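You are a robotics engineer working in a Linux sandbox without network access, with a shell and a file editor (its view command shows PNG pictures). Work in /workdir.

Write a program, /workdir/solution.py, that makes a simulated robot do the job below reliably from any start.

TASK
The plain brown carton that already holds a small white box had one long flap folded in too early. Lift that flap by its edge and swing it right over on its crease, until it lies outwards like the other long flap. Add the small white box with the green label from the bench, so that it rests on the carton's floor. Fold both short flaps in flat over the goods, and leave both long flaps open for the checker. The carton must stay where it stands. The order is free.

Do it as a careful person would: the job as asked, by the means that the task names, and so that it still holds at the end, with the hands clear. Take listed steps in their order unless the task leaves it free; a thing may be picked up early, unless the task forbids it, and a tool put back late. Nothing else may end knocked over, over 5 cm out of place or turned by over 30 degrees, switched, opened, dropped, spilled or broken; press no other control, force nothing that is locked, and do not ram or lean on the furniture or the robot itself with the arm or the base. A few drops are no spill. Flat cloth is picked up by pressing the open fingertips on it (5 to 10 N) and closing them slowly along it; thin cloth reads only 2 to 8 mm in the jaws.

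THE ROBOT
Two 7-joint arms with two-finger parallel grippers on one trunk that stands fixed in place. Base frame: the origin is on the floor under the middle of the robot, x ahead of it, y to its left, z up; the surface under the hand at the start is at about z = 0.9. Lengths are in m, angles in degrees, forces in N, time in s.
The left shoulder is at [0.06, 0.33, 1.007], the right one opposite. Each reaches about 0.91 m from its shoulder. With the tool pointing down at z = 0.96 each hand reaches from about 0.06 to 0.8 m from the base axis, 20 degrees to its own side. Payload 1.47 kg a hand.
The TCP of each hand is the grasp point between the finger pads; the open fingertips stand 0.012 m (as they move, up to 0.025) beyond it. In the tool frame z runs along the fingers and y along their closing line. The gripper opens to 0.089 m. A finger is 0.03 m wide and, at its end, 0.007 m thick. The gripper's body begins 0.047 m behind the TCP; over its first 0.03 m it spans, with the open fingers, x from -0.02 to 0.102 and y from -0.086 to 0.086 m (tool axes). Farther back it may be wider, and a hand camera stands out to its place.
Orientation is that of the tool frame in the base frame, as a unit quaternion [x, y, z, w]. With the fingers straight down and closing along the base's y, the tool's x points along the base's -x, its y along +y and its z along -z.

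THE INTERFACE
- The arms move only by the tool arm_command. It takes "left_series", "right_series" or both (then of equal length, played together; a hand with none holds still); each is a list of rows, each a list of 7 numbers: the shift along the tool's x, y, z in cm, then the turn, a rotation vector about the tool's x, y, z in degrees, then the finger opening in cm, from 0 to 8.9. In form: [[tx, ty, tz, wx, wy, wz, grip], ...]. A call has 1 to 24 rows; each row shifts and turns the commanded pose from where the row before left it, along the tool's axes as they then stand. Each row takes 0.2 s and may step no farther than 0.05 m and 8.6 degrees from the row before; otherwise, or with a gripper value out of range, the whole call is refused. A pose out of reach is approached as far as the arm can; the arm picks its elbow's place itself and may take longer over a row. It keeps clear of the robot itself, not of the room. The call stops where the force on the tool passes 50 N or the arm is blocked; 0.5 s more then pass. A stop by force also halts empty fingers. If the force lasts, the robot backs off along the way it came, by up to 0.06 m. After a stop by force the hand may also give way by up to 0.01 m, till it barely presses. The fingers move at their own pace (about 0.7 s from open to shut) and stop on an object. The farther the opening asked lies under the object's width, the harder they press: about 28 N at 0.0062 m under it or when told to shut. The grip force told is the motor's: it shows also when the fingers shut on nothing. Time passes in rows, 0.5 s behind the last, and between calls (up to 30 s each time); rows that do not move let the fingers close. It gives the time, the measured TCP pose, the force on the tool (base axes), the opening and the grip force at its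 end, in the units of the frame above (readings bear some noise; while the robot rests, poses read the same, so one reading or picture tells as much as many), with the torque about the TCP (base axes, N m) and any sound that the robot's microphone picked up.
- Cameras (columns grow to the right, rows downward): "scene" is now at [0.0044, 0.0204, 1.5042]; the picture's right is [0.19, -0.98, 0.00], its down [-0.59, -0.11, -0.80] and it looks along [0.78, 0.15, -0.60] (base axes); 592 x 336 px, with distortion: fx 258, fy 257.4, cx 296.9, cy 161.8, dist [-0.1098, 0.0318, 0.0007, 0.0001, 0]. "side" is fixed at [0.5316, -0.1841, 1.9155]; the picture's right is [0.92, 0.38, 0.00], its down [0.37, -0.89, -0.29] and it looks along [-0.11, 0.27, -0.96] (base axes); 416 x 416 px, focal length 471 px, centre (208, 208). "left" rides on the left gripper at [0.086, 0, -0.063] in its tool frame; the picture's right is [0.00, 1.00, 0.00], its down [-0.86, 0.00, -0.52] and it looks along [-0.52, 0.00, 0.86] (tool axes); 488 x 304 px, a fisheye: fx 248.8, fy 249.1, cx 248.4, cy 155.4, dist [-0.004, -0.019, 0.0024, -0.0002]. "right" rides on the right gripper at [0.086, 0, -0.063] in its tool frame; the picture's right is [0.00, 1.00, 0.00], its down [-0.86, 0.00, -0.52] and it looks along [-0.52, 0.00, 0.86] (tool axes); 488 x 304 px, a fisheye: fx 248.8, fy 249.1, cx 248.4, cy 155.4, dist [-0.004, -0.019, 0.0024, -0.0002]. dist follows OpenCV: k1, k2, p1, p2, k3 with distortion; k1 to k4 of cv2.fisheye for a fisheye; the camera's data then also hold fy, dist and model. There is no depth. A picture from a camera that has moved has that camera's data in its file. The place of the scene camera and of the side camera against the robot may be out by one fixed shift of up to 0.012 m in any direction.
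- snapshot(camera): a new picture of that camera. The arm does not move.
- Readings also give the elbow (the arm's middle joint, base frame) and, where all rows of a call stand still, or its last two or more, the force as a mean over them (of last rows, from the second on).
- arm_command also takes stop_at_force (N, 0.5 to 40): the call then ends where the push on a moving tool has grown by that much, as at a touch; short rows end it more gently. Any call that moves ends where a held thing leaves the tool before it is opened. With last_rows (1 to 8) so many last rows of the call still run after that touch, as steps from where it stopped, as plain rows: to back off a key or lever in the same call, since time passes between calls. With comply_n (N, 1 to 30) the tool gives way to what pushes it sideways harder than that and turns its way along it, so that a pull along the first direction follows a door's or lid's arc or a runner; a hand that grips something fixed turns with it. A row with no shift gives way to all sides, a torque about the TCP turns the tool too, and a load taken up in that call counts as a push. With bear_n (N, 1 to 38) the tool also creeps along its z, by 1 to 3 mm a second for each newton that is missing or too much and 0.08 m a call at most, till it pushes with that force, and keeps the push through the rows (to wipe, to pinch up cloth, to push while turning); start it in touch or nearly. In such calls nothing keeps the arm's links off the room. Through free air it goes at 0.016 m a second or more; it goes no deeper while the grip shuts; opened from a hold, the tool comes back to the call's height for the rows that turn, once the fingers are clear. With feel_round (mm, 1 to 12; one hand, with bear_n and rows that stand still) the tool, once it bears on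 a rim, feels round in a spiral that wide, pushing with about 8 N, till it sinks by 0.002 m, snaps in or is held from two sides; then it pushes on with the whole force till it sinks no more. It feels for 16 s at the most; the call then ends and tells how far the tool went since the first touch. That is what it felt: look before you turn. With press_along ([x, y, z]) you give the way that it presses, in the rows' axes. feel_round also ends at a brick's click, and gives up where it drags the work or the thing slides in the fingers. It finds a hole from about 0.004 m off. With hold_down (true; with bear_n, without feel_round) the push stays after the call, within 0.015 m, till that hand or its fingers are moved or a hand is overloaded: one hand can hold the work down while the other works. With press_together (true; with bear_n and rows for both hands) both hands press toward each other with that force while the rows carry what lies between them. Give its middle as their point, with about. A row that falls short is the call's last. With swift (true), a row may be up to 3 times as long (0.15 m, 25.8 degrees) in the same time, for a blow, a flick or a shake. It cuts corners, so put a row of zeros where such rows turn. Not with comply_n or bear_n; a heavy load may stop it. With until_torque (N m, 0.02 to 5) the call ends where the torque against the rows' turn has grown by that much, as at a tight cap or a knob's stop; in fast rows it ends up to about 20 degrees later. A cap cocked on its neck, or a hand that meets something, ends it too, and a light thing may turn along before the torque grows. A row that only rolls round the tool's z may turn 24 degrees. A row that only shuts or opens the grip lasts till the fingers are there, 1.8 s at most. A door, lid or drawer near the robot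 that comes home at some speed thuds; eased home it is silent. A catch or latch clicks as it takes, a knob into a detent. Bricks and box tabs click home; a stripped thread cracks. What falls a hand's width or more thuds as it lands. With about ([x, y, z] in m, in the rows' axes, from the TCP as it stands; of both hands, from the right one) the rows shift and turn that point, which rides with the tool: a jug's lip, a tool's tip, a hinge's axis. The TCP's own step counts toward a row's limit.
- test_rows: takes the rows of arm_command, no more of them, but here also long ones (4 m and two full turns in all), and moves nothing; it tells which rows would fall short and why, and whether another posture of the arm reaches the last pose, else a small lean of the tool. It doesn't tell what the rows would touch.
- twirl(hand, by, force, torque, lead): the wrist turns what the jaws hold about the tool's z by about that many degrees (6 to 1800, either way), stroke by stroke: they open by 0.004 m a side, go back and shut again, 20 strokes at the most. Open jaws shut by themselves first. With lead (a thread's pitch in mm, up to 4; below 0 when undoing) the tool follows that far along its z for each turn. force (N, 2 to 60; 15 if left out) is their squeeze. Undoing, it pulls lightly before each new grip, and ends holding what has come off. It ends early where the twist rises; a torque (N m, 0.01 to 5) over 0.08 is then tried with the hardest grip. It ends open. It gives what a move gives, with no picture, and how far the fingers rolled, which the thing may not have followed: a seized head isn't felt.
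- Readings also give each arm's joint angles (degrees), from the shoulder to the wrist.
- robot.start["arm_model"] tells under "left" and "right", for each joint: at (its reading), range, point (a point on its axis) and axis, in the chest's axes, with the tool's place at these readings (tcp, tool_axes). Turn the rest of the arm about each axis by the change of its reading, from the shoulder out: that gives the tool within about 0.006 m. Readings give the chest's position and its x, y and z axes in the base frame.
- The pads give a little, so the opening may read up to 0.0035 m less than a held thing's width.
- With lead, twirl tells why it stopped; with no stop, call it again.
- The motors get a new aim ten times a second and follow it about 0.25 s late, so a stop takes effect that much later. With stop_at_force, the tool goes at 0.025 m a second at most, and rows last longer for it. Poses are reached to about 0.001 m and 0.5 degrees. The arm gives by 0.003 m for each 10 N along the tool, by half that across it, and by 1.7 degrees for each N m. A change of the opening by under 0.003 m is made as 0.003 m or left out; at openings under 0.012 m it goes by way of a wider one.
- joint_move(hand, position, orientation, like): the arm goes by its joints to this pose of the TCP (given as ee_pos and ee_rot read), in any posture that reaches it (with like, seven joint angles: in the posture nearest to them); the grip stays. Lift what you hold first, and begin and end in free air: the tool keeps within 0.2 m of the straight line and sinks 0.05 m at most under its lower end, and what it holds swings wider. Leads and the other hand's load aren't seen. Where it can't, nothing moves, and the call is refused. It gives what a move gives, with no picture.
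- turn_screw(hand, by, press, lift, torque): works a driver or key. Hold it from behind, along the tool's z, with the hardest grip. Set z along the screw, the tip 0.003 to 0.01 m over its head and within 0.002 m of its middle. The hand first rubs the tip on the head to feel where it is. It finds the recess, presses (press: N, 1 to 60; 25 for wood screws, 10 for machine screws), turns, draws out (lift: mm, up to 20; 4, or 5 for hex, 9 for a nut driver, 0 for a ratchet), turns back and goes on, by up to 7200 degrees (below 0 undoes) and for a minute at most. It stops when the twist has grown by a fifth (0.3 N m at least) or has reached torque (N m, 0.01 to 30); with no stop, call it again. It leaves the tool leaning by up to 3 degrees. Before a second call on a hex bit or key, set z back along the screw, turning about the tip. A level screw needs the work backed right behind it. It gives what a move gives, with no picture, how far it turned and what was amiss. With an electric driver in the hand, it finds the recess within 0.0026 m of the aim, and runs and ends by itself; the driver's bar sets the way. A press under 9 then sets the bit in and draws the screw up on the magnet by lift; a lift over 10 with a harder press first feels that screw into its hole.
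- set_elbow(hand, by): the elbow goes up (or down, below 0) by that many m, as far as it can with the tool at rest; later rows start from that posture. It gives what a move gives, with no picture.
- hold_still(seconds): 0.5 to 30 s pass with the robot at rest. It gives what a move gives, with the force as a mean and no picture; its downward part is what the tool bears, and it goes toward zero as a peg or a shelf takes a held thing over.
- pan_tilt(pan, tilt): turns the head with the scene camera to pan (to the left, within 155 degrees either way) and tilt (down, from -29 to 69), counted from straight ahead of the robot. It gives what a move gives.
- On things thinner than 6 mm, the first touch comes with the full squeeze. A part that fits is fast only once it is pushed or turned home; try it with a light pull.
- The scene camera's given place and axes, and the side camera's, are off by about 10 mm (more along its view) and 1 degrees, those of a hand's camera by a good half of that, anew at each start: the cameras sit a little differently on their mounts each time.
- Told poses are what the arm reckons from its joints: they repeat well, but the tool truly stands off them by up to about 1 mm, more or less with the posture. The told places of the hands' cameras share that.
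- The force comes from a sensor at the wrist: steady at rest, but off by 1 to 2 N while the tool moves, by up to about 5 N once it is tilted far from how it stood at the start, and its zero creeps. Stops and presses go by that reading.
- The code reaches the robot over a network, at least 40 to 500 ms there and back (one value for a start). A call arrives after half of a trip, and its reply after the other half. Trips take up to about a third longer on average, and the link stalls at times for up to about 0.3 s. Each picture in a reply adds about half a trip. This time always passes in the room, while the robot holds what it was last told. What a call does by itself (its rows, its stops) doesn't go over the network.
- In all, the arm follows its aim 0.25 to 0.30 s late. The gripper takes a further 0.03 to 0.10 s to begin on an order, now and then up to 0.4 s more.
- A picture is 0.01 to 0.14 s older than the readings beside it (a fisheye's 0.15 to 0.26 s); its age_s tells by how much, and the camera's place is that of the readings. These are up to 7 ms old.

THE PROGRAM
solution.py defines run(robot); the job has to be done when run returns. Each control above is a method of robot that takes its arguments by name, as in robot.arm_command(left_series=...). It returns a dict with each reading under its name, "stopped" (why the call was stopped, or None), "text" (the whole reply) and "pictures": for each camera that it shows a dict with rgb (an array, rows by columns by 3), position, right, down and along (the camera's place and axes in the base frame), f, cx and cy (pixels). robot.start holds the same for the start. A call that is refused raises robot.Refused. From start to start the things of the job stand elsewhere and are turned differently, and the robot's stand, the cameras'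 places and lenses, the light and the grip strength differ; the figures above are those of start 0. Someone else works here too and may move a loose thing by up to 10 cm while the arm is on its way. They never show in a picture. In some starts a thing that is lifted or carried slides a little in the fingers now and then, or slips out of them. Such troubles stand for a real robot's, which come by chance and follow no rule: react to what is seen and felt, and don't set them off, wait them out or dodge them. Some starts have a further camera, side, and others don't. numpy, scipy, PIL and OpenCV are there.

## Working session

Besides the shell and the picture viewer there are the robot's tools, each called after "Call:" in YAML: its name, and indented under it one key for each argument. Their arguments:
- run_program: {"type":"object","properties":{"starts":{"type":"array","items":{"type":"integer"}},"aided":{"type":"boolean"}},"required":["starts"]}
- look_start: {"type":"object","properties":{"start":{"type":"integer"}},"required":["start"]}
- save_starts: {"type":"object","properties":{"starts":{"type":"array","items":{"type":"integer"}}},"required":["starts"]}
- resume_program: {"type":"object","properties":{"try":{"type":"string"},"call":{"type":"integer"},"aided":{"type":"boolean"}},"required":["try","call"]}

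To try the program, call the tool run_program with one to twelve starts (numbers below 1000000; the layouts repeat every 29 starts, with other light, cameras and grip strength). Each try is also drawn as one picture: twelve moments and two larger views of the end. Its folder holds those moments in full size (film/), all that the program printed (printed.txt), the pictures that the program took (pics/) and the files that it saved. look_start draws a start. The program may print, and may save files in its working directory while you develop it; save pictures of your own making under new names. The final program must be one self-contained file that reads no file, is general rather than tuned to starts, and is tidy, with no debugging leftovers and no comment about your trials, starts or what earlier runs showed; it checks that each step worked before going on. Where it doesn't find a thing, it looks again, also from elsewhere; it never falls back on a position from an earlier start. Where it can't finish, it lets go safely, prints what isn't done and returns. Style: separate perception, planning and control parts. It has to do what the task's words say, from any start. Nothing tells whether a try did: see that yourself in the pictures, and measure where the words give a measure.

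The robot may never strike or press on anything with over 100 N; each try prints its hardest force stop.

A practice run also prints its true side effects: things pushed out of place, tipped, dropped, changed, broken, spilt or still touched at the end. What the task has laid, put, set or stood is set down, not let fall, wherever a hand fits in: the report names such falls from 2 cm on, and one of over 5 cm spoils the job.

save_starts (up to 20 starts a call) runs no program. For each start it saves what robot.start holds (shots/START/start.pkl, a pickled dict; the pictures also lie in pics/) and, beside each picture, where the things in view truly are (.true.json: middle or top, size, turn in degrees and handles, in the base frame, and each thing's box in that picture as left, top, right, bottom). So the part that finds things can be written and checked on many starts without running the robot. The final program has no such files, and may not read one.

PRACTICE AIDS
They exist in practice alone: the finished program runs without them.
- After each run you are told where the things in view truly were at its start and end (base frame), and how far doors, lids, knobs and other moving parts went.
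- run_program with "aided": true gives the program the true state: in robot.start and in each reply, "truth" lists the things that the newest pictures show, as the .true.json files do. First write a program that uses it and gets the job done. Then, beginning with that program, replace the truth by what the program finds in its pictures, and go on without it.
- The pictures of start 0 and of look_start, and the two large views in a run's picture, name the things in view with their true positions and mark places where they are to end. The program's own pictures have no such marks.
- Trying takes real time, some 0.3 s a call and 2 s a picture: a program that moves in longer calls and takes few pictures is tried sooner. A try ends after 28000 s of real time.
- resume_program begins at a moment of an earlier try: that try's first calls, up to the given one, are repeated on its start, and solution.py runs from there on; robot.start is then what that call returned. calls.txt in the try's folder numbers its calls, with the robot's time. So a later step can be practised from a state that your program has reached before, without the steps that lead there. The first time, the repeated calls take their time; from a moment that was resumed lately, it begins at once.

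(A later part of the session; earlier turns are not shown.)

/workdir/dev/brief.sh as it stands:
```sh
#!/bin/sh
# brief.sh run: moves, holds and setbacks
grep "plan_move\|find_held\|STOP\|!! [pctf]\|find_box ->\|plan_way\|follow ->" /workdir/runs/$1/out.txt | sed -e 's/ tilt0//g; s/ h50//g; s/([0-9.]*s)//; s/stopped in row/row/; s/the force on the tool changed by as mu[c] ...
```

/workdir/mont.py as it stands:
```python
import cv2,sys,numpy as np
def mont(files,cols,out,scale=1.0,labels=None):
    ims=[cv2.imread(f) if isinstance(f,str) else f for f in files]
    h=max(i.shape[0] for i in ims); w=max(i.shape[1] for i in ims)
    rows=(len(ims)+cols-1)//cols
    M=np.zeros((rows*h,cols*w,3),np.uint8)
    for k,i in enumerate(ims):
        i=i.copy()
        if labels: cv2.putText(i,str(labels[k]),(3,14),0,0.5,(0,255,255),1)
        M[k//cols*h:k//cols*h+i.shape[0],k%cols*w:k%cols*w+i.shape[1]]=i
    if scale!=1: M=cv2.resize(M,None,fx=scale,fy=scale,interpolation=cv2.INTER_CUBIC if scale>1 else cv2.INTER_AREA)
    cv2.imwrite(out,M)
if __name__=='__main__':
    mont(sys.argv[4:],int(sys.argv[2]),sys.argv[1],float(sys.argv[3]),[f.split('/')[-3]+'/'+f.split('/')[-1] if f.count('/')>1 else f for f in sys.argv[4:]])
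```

```bash
cd /workdir; dev/brief.sh 015_start0; echo; dev/brief.sh 015_start11
```

```text
 #59 find_box [0.890, [0.3164, 0.4248, 0.925] y130)] 
 #73 H [0.3139, 0.4254, 0.936] y129) TRUE [0.315, 0.426, 0.935] y129.0 tilt1
 #73 plan_way [[0.34, 0.428, 0.945] y-161 tilt90)
 #76 H [0.3203, 0.4215, 0.9714] y142 tilt16) TRUE [0.322, 0.422, 0.971] y142.0 tilt16
 #79 H [0.3353, 0.4217, 0.9805] y174 tilt57) TRUE [0.337, 0.423, 0.982] y173.0 tilt57
 #80 follow False P([0.322, 0.423, 0.98] y-168 z[0.69, 0.16, -0.7]) wanted P([0.321, 0.422, 0.972] y-161 z[0.76, 0.27, -0.59])
 #82 H [0.3414, 0.4263, 0.978] y-167 tilt82) TRUE [0.342, 0.429, 0.98] y-168.0 tilt81
 #82 plan_way [[0.34, 0.428, 0.945] y-161 tilt90)
 #83 follow False P([0.322, 0.423, 0.98] y-167 z[0.7, 0.16, -0.7]) wanted P([0.321, 0.423, 0.974] y-161 z[0.76, 0.27, -0.6])
 #85 H [0.3415, 0.4265, 0.9784] y-167 tilt82) TRUE [0.342, 0.429, 0.981] y-167.0 tilt81
 #85 plan_way [[0.34, 0.428, 0.945] y-161 tilt90)
 #86 follow False P([0.323, 0.423, 0.982] y-167 z[0.7, 0.17, -0.7]) wanted P([0.321, 0.423, 0.974] y-161 z[0.76, 0.27, -0.6])
 #88 H [0.3425, 0.4267, 0.9793] y-166 tilt82) TRUE [0.343, 0.429, 0.981] y-167.0 tilt81
 #88 plan_way [[0.34, 0.428, 0.945] y-161 tilt90)
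 #89 follow False P([0.324, 0.424, 0.982] y-166 z[0.7, 0.18, -0.69]) wanted P([0.321, 0.422, 0.974] y-161 z[0.76, 0.27, -0.6])
 #91 H [0.3437, 0.4279, 0.9806] y-165 tilt83) TRUE [0.344, 0.43, 0.983] y-166.0 tilt82
 #91 plan_way [[0.34, 0.428, 0.945] y-161 tilt90)
 #92 follow False P([0.324, 0.424, 0.984] y-166 z[0.7, 0.18, -0.69]) wanted P([0.321, 0.422, 0.974] y-161 z[0.76, 0.27, -0.6])
 #94 H [0.3439, 0.4277, 0.9816] y-165 tilt83) TRUE [0.345, 0.43, 0.984] y-166.0 tilt82
 #94 plan_way [[0.34, 0.428, 0.945] y-161 tilt90)
 #95 follow False P([0.326, 0.424, 0.984] y-166 z[0.7, 0.19, -0.69]) wanted P([0.321, 0.423, 0.974] y-161 z[0.76, 0.27, -0.6])
 #97 H [0.3452, 0.4281, 0.9822] y-164 tilt83) TRUE [0.346, 0.43, 0.985] y-165.0 tilt82
 #97 plan_way [[0.34, 0.428, 0.945] y-161 tilt90)
 #98 follow False P([0.325, 0.424, 0.985] y-166 z[0.7, 0.18, -0.69]) wanted P([0.321, 0.422, 0.975] y-161 z[0.76, 0.27, -0.6])
 #100 H [0.3449, 0.428, 0.9831] y-164 tilt83) TRUE [0.346, 0.43, 0.985] y-165.0 tilt82
 #100 plan_way [[0.34, 0.428, 0.945] y-161 tilt90)
 #101 follow False P([0.326, 0.425, 0.986] y-166 z[0.71, 0.2, -0.68]) wanted P([0.321, 0.422, 0.974] y-161 z[0.76, 0.27, -0.6])
 #103 H [0.3458, 0.4293, 0.9849] y-168 tilt84) TRUE [0.346, 0.432, 0.987] y-168.0 tilt83
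 #103 plan_way [[0.34, 0.428, 0.945] y-161 tilt90)
 #104 follow False P([0.326, 0.425, 0.987] y-166 z[0.71, 0.2, -0.68]) wanted P([0.321, 0.423, 0.974] y-161 z[0.76, 0.27, -0.6])
 #106 H [0.346, 0.4293, 0.9855] y-168 tilt84) TRUE [0.347, 0.432, 0.988] y-168.0 tilt83
 #106 plan_way [[0.34, 0.428, 0.945] y-161 tilt90)
 #107 follow False P([0.326, 0.425, 0.988] y-165 z[0.71, 0.2, -0.67]) wanted P([0.321, 0.422, 0.975] y-161 z[0.75, 0.27, -0.6])
 #109 H [0.3461, 0.4293, 0.9862] y-168 tilt84) TRUE [0.346, 0.432, 0.989] y-167.0 tilt83
 #109 plan_way [[0.34, 0.428, 0.945] y-161 tilt90)
 #110 follow False P([0.327, 0.425, 0.988] y-164 z[0.71, 0.21, -0.67]) wanted P([0.321, 0.422, 0.975] y-161 z[0.75, 0.27, -0.6])
 #112 H [0.347, 0.4296, 0.9869] y-167 tilt85) TRUE [0.347, 0.432, 0.989] y-166.0 tilt83
 #112 plan_way [[0.34, 0.428, 0.945] y-161 tilt90)
 #113 follow False P([0.327, 0.425, 0.987] y-165 z[0.71, 0.21, -0.67]) wanted P([0.321, 0.422, 0.974] y-161 z[0.75, 0.27, -0.6])
 #115 H [0.3471, 0.4297, 0.9855] y-167 tilt84) TRUE [0.347, 0.432, 0.988] y-166.0 tilt83
 #115 plan_way [[0.34, 0.428, 0.945] y-161 tilt90)
 #116 follow False P([0.328, 0.426, 0.988] y-165 z[0.71, 0.21, -0.67]) wanted P([0.32, 0.422, 0.975] y-161 z[0.75, 0.27, -0.6])
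 #118 H [0.3483, 0.4298, 0.9861] y-167 tilt84) TRUE [0.348, 0.432, 0.989] y-166.0 tilt83
 #118 plan_way [[0.34, 0.428, 0.945] y-161 tilt90)
 #119 follow False P([0.328, 0.425, 0.989] y-164 z[0.71, 0.22, -0.67]) wanted P([0.32, 0.422, 0.975] y-161 z[0.75, 0.27, -0.6])
 #121 H [0.3478, 0.4299, 0.9874] y-166 tilt85) TRUE [0.348, 0.432, 0.989] y-166.0 tilt84
 #121 plan_way [[0.34, 0.428, 0.945] y-161 tilt90)
 #122 follow False P([0.329, 0.425, 0.987] y-164 z[0.71, 0.21, -0.68]) wanted P([0.321, 0.422, 0.974] y-161 z[0.75, 0.27, -0.6])
 #124 H [0.3484, 0.4297, 0.9857] y-166 tilt85) TRUE [0.349, 0.432, 0.988] y-165.0 tilt83
 #124 plan_way [[0.34, 0.428, 0.945] y-161 tilt90)
 #125 follow False P([0.33, 0.425, 0.985] y-164 z[0.71, 0.21, -0.68]) wanted P([0.321, 0.423, 0.974] y-161 z[0.75, 0.27, -0.6])
 #127 H [0.3496, 0.4299, 0.984] y-166 tilt85) TRUE [0.35, 0.432, 0.986] y-165.0 tilt83
 #127 plan_way [[0.34, 0.428, 0.945] y-161 tilt90)
 #128 follow False P([0.33, 0.425, 0.983] y-164 z[0.71, 0.21, -0.67]) wanted P([0.32, 0.422, 0.975] y-161 z[0.75, 0.27, -0.6])
 #130 H [0.3498, 0.4299, 0.9818] y-166 tilt84) TRUE [0.35, 0.432, 0.984] y-165.0 tilt83
 #130 plan_way [[0.34, 0.428, 0.945] y-161 tilt90)
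 #131 follow False P([0.331, 0.426, 0.984] y-164 z[0.71, 0.22, -0.67]) wanted P([0.321, 0.423, 0.975] y-161 z[0.75, 0.27, -0.6])
 #133 H [0.3501, 0.4304, 0.9829] y-166 tilt84) TRUE [0.35, 0.433, 0.985] y-165.0 tilt83
 #133 plan_way [[0.34, 0.428, 0.945] y-161 tilt90)
 #134 follow False P([0.331, 0.426, 0.982] y-164 z[0.71, 0.21, -0.68]) wanted P([0.321, 0.422, 0.974] y-161 z[0.75, 0.27, -0.6])
 #136 H [0.3513, 0.4305, 0.9805] y-166 tilt84) TRUE [0.352, 0.433, 0.983] y-165.0 tilt83
 #136 plan_way [[0.34, 0.428, 0.945] y-161 tilt90)
 #137 follow False P([0.332, 0.427, 0.983] y-164 z[0.71, 0.21, -0.67]) wanted P([0.32, 0.422, 0.974] y-161 z[0.75, 0.27, -0.6])
 #139 H [0.351, 0.4316, 0.9814] y-166 tilt85) TRUE [0.351, 0.434, 0.983] y-165.0 tilt83
 #139 plan_way [[0.34, 0.428, 0.945] y-161 tilt90)
 #140 follow False P([0.333, 0.427, 0.98] y-164 z[0.7, 0.21, -0.68]) wanted P([0.321, 0.422, 0.974] y-161 z[0.75, 0.27, -0.6])
 #142 H [0.3527, 0.4316, 0.9788] y-166 tilt84) TRUE [0.353, 0.434, 0.981] y-165.0 tilt83
 #142 plan_way [[0.34, 0.428, 0.945] y-161 tilt90)
 #143 follow False P([0.333, 0.427, 0.981] y-164 z[0.7, 0.22, -0.68]) wanted P([0.321, 0.423, 0.974] y-161 z[0.75, 0.27, -0.6])
 #145 H [0.3527, 0.432, 0.9791] y-165 tilt84) TRUE [0.353, 0.434, 0.981] y-164.0 tilt83
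 #145 plan_way [[0.34, 0.428, 0.945] y-161 tilt90)
 #146 follow False P([0.333, 0.427, 0.982] y-163 z[0.7, 0.22, -0.67]) wanted P([0.321, 0.422, 0.975] y-161 z[0.75, 0.27, -0.6])
 #148 H [0.3527, 0.4319, 0.9801] y-164 tilt85) TRUE [0.353, 0.434, 0.982] y-164.0 tilt83
 #148 plan_way [[0.34, 0.428, 0.945] y-161 tilt90)
 #149 follow False P([0.333, 0.427, 0.982] y-163 z[0.71, 0.22, -0.67]) wanted P([0.321, 0.422, 0.975] y-161 z[0.75, 0.27, -0.6])
 #151 H [0.3529, 0.4321, 0.9806] y-164 tilt85) TRUE [0.353, 0.434, 0.983] y-164.0 tilt83
 #151 plan_way [[0.34, 0.428, 0.945] y-161 tilt90)
 #152 follow False P([0.333, 0.427, 0.984] y-163 z[0.71, 0.22, -0.67]) wanted P([0.321, 0.422, 0.975] y-161 z[0.75, 0.27, -0.6])
 #154 H [0.3531, 0.4319, 0.9822] y-164 tilt85) TRUE [0.353, 0.434, 0.984] y-164.0 tilt83
 #154 plan_way [[0.34, 0.428, 0.945] y-161 tilt90)
 #155 follow False P([0.335, 0.427, 0.98] y-163 z[0.7, 0.22, -0.67]) wanted P([0.32, 0.422, 0.974] y-161 z[0.75, 0.27, -0.6])
 #157 H [0.3545, 0.4324, 0.9782] y-163 tilt85) TRUE [0.355, 0.435, 0.98] y-163.0 tilt83
 #157 plan_way [[0.34, 0.428, 0.945] y-161 tilt90)
 #158 follow False P([0.335, 0.428, 0.981] y-163 z[0.7, 0.22, -0.67]) wanted P([0.321, 0.422, 0.975] y-161 z[0.75, 0.27, -0.6])
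 #160 H [0.3543, 0.4324, 0.9789] y-163 tilt85) TRUE [0.355, 0.435, 0.981] y-163.0 tilt83
 #160 plan_way [[0.34, 0.428, 0.945] y-161 tilt90)
 #161 follow False P([0.334, 0.427, 0.982] y-163 z[0.7, 0.22, -0.67]) wanted P([0.321, 0.422, 0.975] y-161 z[0.75, 0.26, -0.6])
 !! put_box: the box can't be set down
 #165 STOP left row 22 (left hand): force [0.3137, 0.4284, 0.9454] [-1.0, 0.4, -1.1] 0.0639 []
 #165 follow False P([0.314, 0.428, 0.945] y129 z[-0.37, 0.45, -0.81]) wanted P([0.314, 0.428, 0.926] y129 z[-0.37, 0.46, -0.81])
 #192 find_box [0.822, [0.3152, 0.4257, 0.925] y129)] 
#192 plan_move Move(left Grip([0.0, 0.0, 0.0187] z[0.0, 0.0, -1.0] o0.089 c0.0) P([0.315, 0.426, 0.944] y129 z[0.0, 0.0, -1.0]) relay=None) 
 #206 H [0.313, 0.4258, 0.9342] y129) TRUE [0.314, 0.426, 0.935] y129.0
 #206 plan_way [[0.5293, -0.0258, 0.929] y60)
 #209 H [0.3337, 0.3829, 0.9578] y122) TRUE [0.335, 0.383, 0.959] y123.0
 #212 H [0.3643, 0.3185, 0.9573] y113) TRUE [0.366, 0.318, 0.959] y113.0
 #215 H [0.3953, 0.2547, 0.9579] y103) TRUE [0.396, 0.254, 0.959] y103.0
 #218 H [0.4063, 0.2321, 1.0297] y99) TRUE [0.407, 0.231, 1.031] y100.0
 #221 H [0.4369, 0.1677, 1.041] y90 tilt1) TRUE [0.438, 0.167, 1.043] y90.0
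 #224 H [0.4475, 0.1462, 1.1254] y87 tilt1) TRUE [0.448, 0.146, 1.127] y87.0
 #227 H [0.4783, 0.0823, 1.1259] y77 tilt1) TRUE [0.478, 0.082, 1.127] y77.0
 #230 H [0.5094, 0.0167, 1.1258] y67 tilt1) TRUE [0.509, 0.017, 1.127] y67.0
 #233 H [0.5306, -0.0266, 1.0653] y60 tilt1) TRUE [0.53, -0.027, 1.066] y60.0
 #236 STOP left row 13 (left hand): force [0.5288, -0.0275, 0.9485] [0.1, 0.4, -0.4] 0.0639 []
 #236 follow False P([0.529, -0.028, 0.948] y60 z[0.01, 0.01, -1.0]) wanted P([0.528, -0.027, 0.941] y60 z[0.01, 0.02, -1.0])
 #238 H [0.5297, -0.0262, 0.9283] y60 tilt1) TRUE [0.53, -0.027, 0.93] y60.0 tilt1
 #251 find_box [0.818, [0.5291, -0.0263, 0.929] y60)] 

 #58 find_box [0.861, [0.3119, 0.2687, 0.925] y175)] 
 #72 H [0.3106, 0.267, 0.9364] y176 tilt1) TRUE [0.311, 0.269, 0.935] y-5.0 tilt1
 #72 plan_way [[0.34, 0.26, 0.945] y166 tilt90)
 #75 H [0.3108, 0.2673, 0.9699] y176 tilt1) TRUE [0.31, 0.269, 0.969] y-5.0 tilt1
 #78 H [0.3305, 0.2644, 0.9779] y170 tilt45) TRUE [0.331, 0.265, 0.978] y-11.0 tilt45
 #79 follow False P([0.322, 0.266, 0.992] y167 z[0.7, -0.16, -0.69]) wanted P([0.322, 0.266, 0.973] y166 z[0.78, -0.19, -0.59])
 #81 H [0.3405, 0.2609, 0.9893] y169 tilt82) TRUE [0.341, 0.262, 0.991] y-15.0 tilt82
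 #81 plan_way [[0.34, 0.26, 0.945] y166 tilt90)
 #82 follow False P([0.321, 0.266, 0.99] y167 z[0.7, -0.16, -0.69]) wanted P([0.321, 0.266, 0.975] y166 z[0.78, -0.19, -0.59])
 #84 H [0.3405, 0.261, 0.9879] y169 tilt82) TRUE [0.341, 0.262, 0.99] y-14.0 tilt82
 #84 plan_way [[0.34, 0.26, 0.945] y166 tilt90)
 #85 follow False P([0.322, 0.266, 0.991] y167 z[0.7, -0.16, -0.69]) wanted P([0.321, 0.266, 0.974] y166 z[0.78, -0.19, -0.59])
 #87 H [0.3416, 0.2604, 0.989] y169 tilt82) TRUE [0.342, 0.261, 0.991] y-14.0 tilt82
 #87 plan_way [[0.34, 0.26, 0.945] y166 tilt90)
 #88 follow False P([0.322, 0.266, 0.991] y167 z[0.7, -0.16, -0.69]) wanted P([0.321, 0.266, 0.974] y166 z[0.78, -0.2, -0.59])
 #90 H [0.3416, 0.2604, 0.9889] y169 tilt82) TRUE [0.342, 0.261, 0.991] y-14.0 tilt82
 #90 plan_way [[0.34, 0.26, 0.945] y166 tilt90)
 #91 follow False P([0.323, 0.266, 0.99] y167 z[0.7, -0.16, -0.69]) wanted P([0.321, 0.266, 0.974] y166 z[0.78, -0.2, -0.59])
 #93 H [0.3414, 0.2598, 0.9883] y168 tilt82) TRUE [0.343, 0.261, 0.99] y-14.0 tilt82
 #93 plan_way [[0.34, 0.26, 0.945] y166 tilt90)
 #94 follow False P([0.324, 0.266, 0.991] y167 z[0.71, -0.16, -0.69]) wanted P([0.321, 0.266, 0.974] y166 z[0.78, -0.2, -0.59])
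 #96 H [0.3427, 0.26, 0.9891] y167 tilt83) TRUE [0.343, 0.261, 0.991] y-16.0 tilt82
 #96 plan_way [[0.34, 0.26, 0.945] y166 tilt90)
 #97 follow False P([0.324, 0.266, 0.991] y167 z[0.71, -0.16, -0.69]) wanted P([0.321, 0.266, 0.974] y166 z[0.78, -0.2, -0.59])
 #99 H [0.3427, 0.2601, 0.9891] y167 tilt83) TRUE [0.343, 0.261, 0.991] y-16.0 tilt82
 #99 plan_way [[0.34, 0.26, 0.945] y166 tilt90)
 #100 follow False P([0.324, 0.265, 0.99] y167 z[0.71, -0.16, -0.69]) wanted P([0.321, 0.266, 0.974] y166 z[0.78, -0.2, -0.59])
 #102 H [0.3429, 0.2595, 0.9883] y167 tilt82) TRUE [0.344, 0.261, 0.99] y-16.0 tilt82
 #102 plan_way [[0.34, 0.26, 0.945] y166 tilt90)
 #103 follow False P([0.324, 0.264, 0.991] y167 z[0.71, -0.16, -0.69]) wanted P([0.321, 0.266, 0.974] y166 z[0.78, -0.2, -0.59])
 #105 H [0.343, 0.2589, 0.9893] y167 tilt82) TRUE [0.344, 0.26, 0.991] y-16.0 tilt82
 #105 plan_way [[0.34, 0.26, 0.945] y166 tilt90)
 #106 follow False P([0.325, 0.264, 0.991] y167 z[0.71, -0.16, -0.69]) wanted P([0.321, 0.266, 0.974] y166 z[0.78, -0.2, -0.59])
 #108 H [0.3442, 0.2589, 0.9888] y166 tilt82) TRUE [0.345, 0.26, 0.991] y-16.0 tilt82
 #108 plan_way [[0.34, 0.26, 0.945] y166 tilt90)
 #109 follow False P([0.325, 0.264, 0.99] y167 z[0.71, -0.16, -0.69]) wanted P([0.321, 0.266, 0.974] y166 z[0.78, -0.2, -0.59])
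 #111 H [0.3443, 0.259, 0.9886] y166 tilt82) TRUE [0.345, 0.26, 0.99] y-16.0 tilt82
 #111 plan_way [[0.34, 0.26, 0.945] y166 tilt90)
 #112 follow False P([0.325, 0.264, 0.991] y167 z[0.71, -0.16, -0.69]) wanted P([0.321, 0.266, 0.974] y166 z[0.78, -0.2, -0.59])
 #114 H [0.3444, 0.259, 0.989] y166 tilt82) TRUE [0.345, 0.26, 0.991] y-16.0 tilt82
 #114 plan_way [[0.34, 0.26, 0.945] y166 tilt90)
 #115 follow False P([0.325, 0.264, 0.991] y167 z[0.71, -0.16, -0.69]) wanted P([0.321, 0.266, 0.974] y166 z[0.78, -0.2, -0.59])
 #117 H [0.3443, 0.2591, 0.9889] y166 tilt82) TRUE [0.345, 0.26, 0.991] y-16.0 tilt82
 #117 plan_way [[0.34, 0.26, 0.945] y166 tilt90)
 #118 follow False P([0.326, 0.265, 0.99] y167 z[0.71, -0.16, -0.69]) wanted P([0.321, 0.266, 0.974] y166 z[0.78, -0.2, -0.59])
 #120 H [0.3447, 0.2589, 0.9882] y166 tilt82) TRUE [0.346, 0.26, 0.99] y-16.0 tilt82
 #120 plan_way [[0.34, 0.26, 0.945] y166 tilt90)
 #121 follow False P([0.326, 0.264, 0.99] y167 z[0.71, -0.17, -0.68]) wanted P([0.321, 0.266, 0.974] y166 z[0.78, -0.2, -0.59])
 #123 H [0.3449, 0.2581, 0.9892] y168 tilt83) TRUE [0.346, 0.259, 0.991] y-14.0 tilt83
 #123 plan_way [[0.34, 0.26, 0.945] y166 tilt90)
 #124 follow False P([0.327, 0.264, 0.989] y167 z[0.71, -0.17, -0.68]) wanted P([0.321, 0.266, 0.974] y166 z[0.78, -0.2, -0.59])
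 #126 H [0.3463, 0.258, 0.9872] y168 tilt83) TRUE [0.347, 0.259, 0.989] y-14.0 tilt83
 #126 plan_way [[0.34, 0.26, 0.945] y166 tilt90)
 #127 follow False P([0.327, 0.264, 0.99] y167 z[0.71, -0.17, -0.68]) wanted P([0.321, 0.266, 0.974] y166 z[0.78, -0.2, -0.59])
 #129 H [0.3464, 0.258, 0.9882] y168 tilt83) TRUE [0.347, 0.259, 0.99] y-14.0 tilt83
 #129 plan_way [[0.34, 0.26, 0.945] y166 tilt90)
 #130 follow False P([0.328, 0.264, 0.991] y167 z[0.71, -0.17, -0.68]) wanted P([0.321, 0.266, 0.974] y166 z[0.78, -0.2, -0.59])
 #132 H [0.3465, 0.2582, 0.9897] y168 tilt83) TRUE [0.347, 0.259, 0.991] y-14.0 tilt83
 #132 plan_way [[0.34, 0.26, 0.945] y166 tilt90)
 #133 follow False P([0.328, 0.263, 0.99] y167 z[0.71, -0.17, -0.68]) wanted P([0.321, 0.266, 0.974] y166 z[0.78, -0.2, -0.59])
 #135 H [0.3478, 0.257, 0.9881] y167 tilt83) TRUE [0.348, 0.258, 0.99] y-14.0 tilt83
 #135 plan_way [[0.34, 0.26, 0.945] y166 tilt90)
 #136 follow False P([0.328, 0.263, 0.99] y167 z[0.72, -0.17, -0.68]) wanted P([0.321, 0.266, 0.974] y166 z[0.78, -0.2, -0.59])
 #138 H [0.348, 0.2574, 0.989] y166 tilt83) TRUE [0.349, 0.258, 0.991] y-15.0 tilt83
 #138 plan_way [[0.34, 0.26, 0.945] y166 tilt90)
 #139 follow False P([0.329, 0.263, 0.99] y167 z[0.72, -0.17, -0.68]) wanted P([0.321, 0.266, 0.974] y166 z[0.78, -0.2, -0.59])
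 #141 H [0.348, 0.2574, 0.9887] y165 tilt83) TRUE [0.349, 0.258, 0.99] y-15.0 tilt83
 #141 plan_way [[0.34, 0.26, 0.945] y166 tilt90)
 #142 follow False P([0.329, 0.263, 0.991] y167 z[0.72, -0.17, -0.68]) wanted P([0.321, 0.266, 0.974] y166 z[0.78, -0.2, -0.59])
 #144 H [0.3481, 0.2574, 0.9894] y165 tilt83) TRUE [0.349, 0.258, 0.991] y-15.0 tilt83
 #144 plan_way [[0.34, 0.26, 0.945] y166 tilt90)
 #145 follow False P([0.329, 0.263, 0.991] y167 z[0.72, -0.17, -0.68]) wanted P([0.321, 0.266, 0.974] y166 z[0.78, -0.2, -0.59])
 #147 H [0.3483, 0.2573, 0.989] y165 tilt83) TRUE [0.349, 0.258, 0.991] y-15.0 tilt83
 #147 plan_way [[0.34, 0.26, 0.945] y166 tilt90)
 #148 follow False P([0.329, 0.263, 0.99] y167 z[0.72, -0.17, -0.68]) wanted P([0.321, 0.266, 0.974] y166 z[0.78, -0.2, -0.59])
 #150 H [0.3484, 0.2573, 0.9887] y165 tilt83) TRUE [0.349, 0.258, 0.99] y-15.0 tilt83
 #150 plan_way [[0.34, 0.26, 0.945] y166 tilt90)
 #151 follow False P([0.329, 0.262, 0.99] y166 z[0.72, -0.17, -0.67]) wanted P([0.321, 0.266, 0.974] y166 z[0.78, -0.2, -0.59])
 #153 H [0.3483, 0.2572, 0.9893] y163 tilt84) TRUE [0.349, 0.258, 0.991] y-17.0 tilt83
 #153 plan_way [[0.34, 0.26, 0.945] y166 tilt90)
 #154 follow False P([0.329, 0.263, 0.991] y166 z[0.72, -0.17, -0.67]) wanted P([0.321, 0.266, 0.974] y166 z[0.78, -0.2, -0.59])
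 #156 H [0.3483, 0.2572, 0.9893] y163 tilt84) TRUE [0.349, 0.258, 0.991] y-17.0 tilt83
 #156 plan_way [[0.34, 0.26, 0.945] y166 tilt90)
 #157 follow False P([0.33, 0.263, 0.99] y166 z[0.72, -0.17, -0.67]) wanted P([0.321, 0.266, 0.974] y166 z[0.78, -0.2, -0.59])
 #159 H [0.3495, 0.2573, 0.989] y163 tilt84) TRUE [0.35, 0.258, 0.991] y-17.0 tilt83
 #159 plan_way [[0.34, 0.26, 0.945] y166 tilt90)
 #160 follow False P([0.331, 0.262, 0.991] y166 z[0.72, -0.17, -0.67]) wanted P([0.321, 0.266, 0.974] y166 z[0.78, -0.2, -0.59])
 !! put_box: the box can't be set down
 #164 STOP left row 22 (left hand): force [0.3091, 0.2691, 0.9455] [-0.1, 0.6, 1.4] 0.064 []
 #164 follow False P([0.309, 0.269, 0.946] y175 z[-0.58, 0.05, -0.81]) wanted P([0.309, 0.269, 0.926] y175 z[-0.59, 0.05, -0.81])
 #193 find_box [0.768, [0.3111, 0.2683, 0.925] y174)] 
#193 plan_move Move(left Grip([0.0, 0.0, 0.0187] z[0.0, 0.0, -1.0] o0.089 c0.0) P([0.311, 0.268, 0.944] y174 z[0.0, 0.0, -1.0]) relay=None) 
 #207 H [0.3107, 0.2678, 0.9352] y174) TRUE [0.311, 0.269, 0.936] y-5.0
 #207 plan_way [[0.5303, -0.0256, 0.929] y60)
 #210 H [0.3365, 0.2331, 0.9575] y161) TRUE [0.337, 0.234, 0.958] y-19.0
 #213 H [0.3619, 0.1994, 0.9586] y148) TRUE [0.363, 0.2, 0.959] y-32.0
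 #216 H [0.3874, 0.1649, 1.03] y134) TRUE [0.388, 0.165, 1.031] y-46.0
 #219 H [0.4006, 0.1481, 1.0301] y128) TRUE [0.401, 0.148, 1.031] y-52.0
 #222 H [0.4274, 0.1137, 1.126] y114) TRUE [0.428, 0.113, 1.127] y-66.0
 #225 H [0.4656, 0.0618, 1.1189] y93) TRUE [0.465, 0.061, 1.12] y-86.0
 #225 plan_way [[0.5303, -0.0256, 0.929] y60)
 #228 H [0.4916, 0.0273, 1.1188] y80) TRUE [0.491, 0.027, 1.12] y-100.0
 #231 H [0.5179, -0.0085, 1.1189] y67) TRUE [0.517, -0.009, 1.12] y-113.0
 #234 H [0.5307, -0.0255, 1.0646] y60) TRUE [0.53, -0.026, 1.066] y-120.0
 #237 STOP left row 13 (left hand): force [0.5296, -0.0269, 0.9543] [0.4, 0.3, 0.8] 0.064 []
 #237 follow False P([0.53, -0.027, 0.954] y60 z[-0.0, 0.0, -1.0]) wanted P([0.529, -0.027, 0.948] y60 z[-0.0, 0.0, -1.0])
 #239 H [0.5306, -0.0252, 0.9279] y60) TRUE [0.53, -0.026, 0.929] y-120.0
 #251 find_box [0.807, [0.5294, -0.0256, 0.929] y60)] 
```

```bash
cd /workdir; cat src/a_geometry.py; cat dev/data.py | head -60; cat runs/015_start11/calls.txt | sed -n 76,84p | cut -c1-400
```

```text
"""Open the carton's folded-in long flap, add the small white box, fold the short flaps.

Parts: shapes (carton, boxes and hand as cuboids), perception (fitting these shapes to
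pictures), planning (grips, paths and flap strokes), control (the arms) and the job itself.
Lengths are in m and angles in degrees; places are in the base frame.
"""
from contextlib import suppress
from dataclasses import dataclass, replace
from functools import cached_property, lru_cache
from itertools import islice, product

import cv2
import numpy as np
from scipy import ndimage
from scipy.spatial.transform import Rotation, Slerp

# ----------------------------------------------------------------------------- shapes

UP = np.array([0.0, 0.0, 1.0])
BENCH_Z = 0.9
CARD = 0.004                                # thickness of the card
CARTON_HALF = np.array([0.085, 0.12])       # across and along the carton, outside
RIM = 0.106
FLAP_LENGTH = 0.0808
BOX_SIZE = (0.09, 0.065, 0.05)              # the box to add
BOX_STANCES = (BOX_SIZE, (0.05, 0.065, 0.09), (0.09, 0.05, 0.065))      # flat, on its end, on its side
GOODS_SIZE = (0.1, 0.07, 0.06)              # the box that is in the carton already

# Flap name: (way inwards in the carton's axes, crease from the middle, crease height, half width)
FLAPS = {
    "front": (np.array([1.0, 0.0, 0.0]), 0.083, 0.108, 0.1185),
    "back": (np.array([-1.0, 0.0, 0.0]), 0.083, 0.108, 0.1185),
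    "left": (np.array([0.0, -1.0, 0.0]), 0.118, 0.103, 0.0783),
    "right": (np.array([0.0, 1.0, 0.0]), 0.118, 0.103, 0.0783),
}
LONG_FLAPS, SHORT_FLAPS = ("front", "back"), ("left", "right")

SHOULDERS = {"left": np.array([0.06, 0.33, 1.007]), "right": np.array([0.06, -0.33, 1.007])}
WRIST = np.array([0.0, 0.0, -0.247])        # where the last two joints' axes are nearest, in the tool frame
UPPER_ARM, FOREARM = 0.293, 0.35
WRIST_OFFSET = 0.076                        # between the last two joints' axes
WIDEST = 0.089                              # the gripper's opening


def turn(axis, degrees):
    return Rotation.from_rotvec(np.radians(degrees) * np.eye(3)["xyz".index(axis)]).as_matrix()


def heading(vector):
    return np.degrees(np.arctan2(vector[1], vector[0]))


def norm(vectors):
    return np.sqrt(np.einsum("...i,...i", vectors, vectors))


@dataclass
class Pose:
    place: np.ndarray
    axes: np.ndarray

    def to_base(self, points):
        return self.place + np.asarray(points) @ self.axes.T

    def to_local(self, points):
        return (np.asarray(points) - self.place) @ self.axes

    def shifted(self, shift):
        return replace(self, place=self.place + shift)

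    def backed(self, by):
        return self.shifted(-by * self.axes[:, 2])

    def turned(self, turning):
        """Turned about its own axes."""
        return replace(self, axes=self.axes @ turning)

    def angle_to(self, other):
        return np.degrees(Rotation.from_matrix(self.axes.T @ other.axes).magnitude())

    def carry(self, local):
        """A pose or block given in this pose's frame, in the base frame."""
        return replace(local, place=self.to_base(local.place), axes=self.axes @ local.axes)

    def relative(self, other):
        """A pose or block of the base frame, in this pose's frame."""
        return replace(other, place=self.to_local(other.place), axes=self.axes.T @ other.axes)


@dataclass
class Block(Pose):
    half: np.ndarray

    @classmethod
    def between(cls, low, high):
        low, high = np.array(low, float), np.array(high, float)
        return cls((low + high) / 2, np.eye(3), np.abs(high - low) / 2)

    @classmethod
    def beam(cls, start, end, half_width, half_thickness):
        along = (end - start) / norm(end - start)
        across = np.cross(along, (1, 0, 0)) / norm(along[1:])
        return cls((start + end) / 2, np.column_stack([np.cross(across, along), across, along]),
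                   np.array([half_width, half_thickness, norm(end - start) / 2]))

    def grown(self, by):
        return replace(self, half=self.half + by)

    def corners(self):
        return self.to_base(self.half * np.array(list(product((-1, 1), repeat=3))))

    def coordinates(self, points):
        """As to_local, but in three rows, which is faster for many points."""
        return self.axes.T @ points.reshape(-1, 3).T - (self.place @ self.axes)[:, None]

    def distance(self, points):
        """Signed distance of points from the surface."""
        over = np.abs(self.coordinates(points)) - self.half[:, None]
        return (np.linalg.norm(np.maximum(over, 0), axis=0) + np.minimum(over.max(0), 0)).reshape(points.shape[:-1])

    def hides(self, eye, points):
        """Whether the lines of sight from eye pass through the block before they end at points."""
        start = self.coordinates(eye)
        pace = 1 / (self.coordinates(points) - start + 1e-12)
        middle, spread = -start * pace, self.half[:, None] * np.abs(pace)
        enter, leave = (middle - spread).max(0), (middle + spread).min(0)
        return ((enter < leave) & (enter < 1) & (leave > 0)).reshape(points.shape[:-1])

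    def surface(self, spacing):
        """Points on the surface, edges and corners included."""
        ticks = [np.linspace(-1, 1, int(np.ceil(2 * h / spacing)) + 1) for h in self.half]
        grid = np.stack(np.meshgrid(*ticks), -1).reshape(-1, 3)
        return self.to_base(grid[np.abs(grid).max(1) == 1] * self.half)


@dataclass
class Carton:
    """Its frame lies on the bench, x across the carton and away from the robot.

    A flap's angle is 0 where it lies flat inwards and 180 where it lies flat outwards.
    """
    place: np.ndarray
    yaw: float
    angles: dict

    @property
    def pose(self):
        return Pose(self.place, turn("z", self.yaw))

    def flap_frame(self, name, angle):
        """At the crease's middle: x to the flap's edge, z the way that it opens."""
        inwards, offset, height, _ = FLAPS[name]
        cos, sin = np.cos(np.radians(angle)), np.sin(np.radians(angle))
        axes = np.column_stack([cos * inwards + sin * UP, np.cross(UP, inwards), cos * UP - sin * inwards])
        return self.pose.carry(Pose(height * UP - offset * inwards, axes))

    def flap(self, name):
        width = FLAPS[name][3]
        sheet = Block.between((0, -width, -CARD / 2), (FLAP_LENGTH, width, CARD / 2))
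        return self.flap_frame(name, self.angles[name]).carry(sheet)

    def walls(self):
        (x, y), pose, low = CARTON_HALF, self.pose, FLAPS["left"][2] - CARD / 2
        walls = [Block.between((s * x, -y, 0), (s * (x - CARD), y, RIM)) for s in (-1, 1)]
        walls += [Block.between((-x, s * y, 0), (x, s * (y - CARD), low)) for s in (-1, 1)]
        return [pose.carry(wall) for wall in walls]

    def blocks(self):
        return [self.flap(name) for name in FLAPS] + self.walls()

    def contains(self, points, margin=0.0):
        return np.all(np.abs(self.pose.to_local(points)[..., :2]) < CARTON_HALF + margin, axis=-1)


def standing_box(x, y, floor, yaw, size):
    return Block(np.array([x, y, floor + size[2] / 2]), turn("z", yaw), np.array(size) / 2)


def lies_flat(box):
    return box.half.argmin() == 2


def restanced(box):
    """The same box with its axes named as in BOX_STANCES: z is the one that points upwards most."""
    upper = np.abs(box.axes[2]).argmax()
    stance = min(BOX_STANCES, key=lambda size: abs(size[2] - 2 * box.half[upper]))
    x, z = box.axes[:, np.abs(2 * box.half - stance[0]).argmin()], box.axes[:, upper] * np.sign(box.axes[2, upper])
    return Block(box.place, np.column_stack([x, np.cross(z, x), z]), np.array(stance) / 2)


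def tool_axes(yaw, lean=0.0, roll=0.0):
    """Fingers down, at yaw 0 with the camera on the robot's side; lean swings them to the camera's side."""
    return turn("z", yaw) @ np.diag([-1.0, 1.0, -1.0]) @ turn("y", lean) @ turn("x", roll)


def fingertip_reach(opening):
    """How far the fingertips stand beyond the TCP: they swing on links."""
    return np.sqrt(0.055 ** 2 - (opening / 2 - 0.009) ** 2) - 0.03


def finger_blocks(opening):
    """Both fingers with their links, in the tool frame."""
    pad, tip = opening / 2, fingertip_reach(opening)
    knuckle = [np.interp(opening, (0, 0.065, WIDEST), ends) for ends in ((0.048, 0.075, 0.0825), (-0.037, -0.056, -0.067))]
    blocks = []
    for mirror in np.array([(1, 1, 1), (1, -1, 1)]):
        joints = mirror * np.array([(0, pad + 0.011, tip - 0.04), (0, pad + 0.03, tip - 0.061),
                                    (0, *knuckle), (0, 0.041, -0.088)])
        blocks += [Block.between(mirror * (-0.015, pad, tip), mirror * (0.015, pad + 0.007, tip - 0.014)),
                   Block.between(mirror * (-0.015, pad, tip - 0.014), mirror * (0.015, pad + 0.015, tip - 0.045))]
        blocks += [Block.beam(start, end, half_width, 0.005)
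                   for start, end, half_width in zip(joints, joints[1:], (0.012, 0.007, 0.007))]
    return blocks


HAND_BODY = [Block.between((-0.022, -0.052, -0.047), (0.022, 0.052, -0.08)),
             Block.between((-0.038, -0.05, -0.08), (0.038, 0.05, -0.2)),
             Block.between((-0.056, -0.017, -0.075), (-0.03, 0.017, -0.125)),
             Block.between((0.066, -0.017, -0.05), (0.108, 0.017, -0.1)),
             Block.between((0.038, -0.008, -0.085), (0.08, 0.008, -0.125))]


@lru_cache
def hand_points(opening):
    return np.vstack([block.surface(0.01) for block in finger_blocks(opening)]
                     + [block.surface(0.018) for block in HAND_BODY])
import sys,pickle,glob,time,os
sys.path+=['/workdir','/workdir/dev']
exec(''.join(open(f).read() for f in sorted(glob.glob('/workdir/src/*.py'))),globals())
from mont import mont
np.set_printoptions(precision=3,suppress=True,linewidth=200)
def logs(pat='runs/006_start*'):
    for d in sorted(glob.glob('/workdir/'+pat),key=lambda d:(d.split('start')[0],int(d.split('start')[1]))):
        if os.path.exists(d+'/log.pkl'): yield d.split('/')[-1],pickle.load(open(d+'/log.pkl','rb'))
def tcp(rep,h): return Pose(np.array(rep[h+'_ee_pos']),Rotation.from_quat(rep[h+'_ee_rot']).as_matrix())
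def mkview(l,mounts,g=0.008):
    c=l['cam']; f=[]
    if c!='scene': f=[tcp(l['rep'],c).carry(b).grown(g) for b in finger_blocks(l['rep'][c+'_width'])]
    return View(c,l["pic"],mounts,f)
def zero(): return {n:np.zeros(6) for n in MOUNT_SPREAD}
def tcarton(l):
    T=l['truth']; o=T['order box']
    return Carton(np.array([*o['centre'][:2],0.9]),o['yaw']+90,{n:T['order box %s %s flap'%('long' if n in LONG_FLAPS else 'short',n)]['now'] for n in FLAPS})
def pick(L,tag,cam): return [l for l in L if l['tag']==tag and l['cam']==cam]
def draw(view,outlines,k=2):
    im=cv2.resize(view.picture['rgb'][...,::-1],None,fx=k,fy=k,interpolation=cv2.INTER_CUBIC)
    for o in outlines:
        for p,s in zip(view.project(o.points),o.support()):
            cv2.circle(im,tuple(int(round(((v+0.5)*k-0.5)*16)) for v in p),20,(0,int(255*s),int(255*(1-s))),-1,cv2.LINE_AA,4)
    return im
import json
def shots(rng=range(40)):
    for s in rng:
        d=pickle.load(open(f'/workdir/shots/{s}/start.pkl','rb')); th={}
        for f in glob.glob(f'/workdir/shots/{s}/pics/*.true.json'):
            for t in json.load(open(f))['things']: th[t['name']]=t
        yield s,[dict(tag='start',cam=c,pic=d['pictures'][c],rep=d,truth=th) for c in('scene','left','right')]
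def tbox(l,name='box of cable clips'):
    t=l['truth'][name]; return Block(np.array(t['centre']),turn('z',t['yaw']),np.array(t['size'])/2)

class Replay:
    """A log of the dev wrapper."""
    def __init__(s, run):
        s.log = pickle.load(open(f'/workdir/runs/{run}/log.pkl', 'rb')); s.mounts = zero()
        s.rig = Rig(type('R', (), dict(start=s.log[0][2]))()); s.rig.mounts = s.mounts
    def snaps(s, a=0, b=10**9): return [i for i, l in enumerate(s.log) if l[0] == 'snapshot' and a <= i <= b]
    def readings(s, i):
        while 'left_ee_pos' not in s.log[i][2]: i -= 1
        return s.log[i][2]
    def tool(s, i, side): return tcp(s.readings(i), side)
    def view(s, i):
        cam = s.log[i][1]['camera']; s.rig.readings = s.readings(i)
        return View(cam, s.log[i][2]['pictures'][cam], s.mounts, s.rig.hiding_blocks(cam))
    def truth(s, i):
        T = {}
        for l in s.log[:i + 1]:
            for t in l[2].get('truth') or []: T[t['name']] = t
        return T
    def box(s, i, name='box of cable clips'): return tbox(dict(truth=s.truth(i)), name)
    def carton(s, i): return tcarton(dict(truth=s.truth(i)))
    def calibrate(s):
        ids = s.snaps(0, 24); views = [s.view(i) for i in ids]
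        c = fit_carton(s.carton(ids[-1]), views, WIDE_SEARCH, calibrate=True); s.first = views
        return c
76 149.5 s arm_command
77 150.7 s hold_still
78 151.0 s snapshot
79 153.6 s arm_command
80 154.8 s hold_still
81 155.1 s snapshot
82 156.9 s arm_command
83 158.2 s hold_still
84 158.5 s snapshot
```

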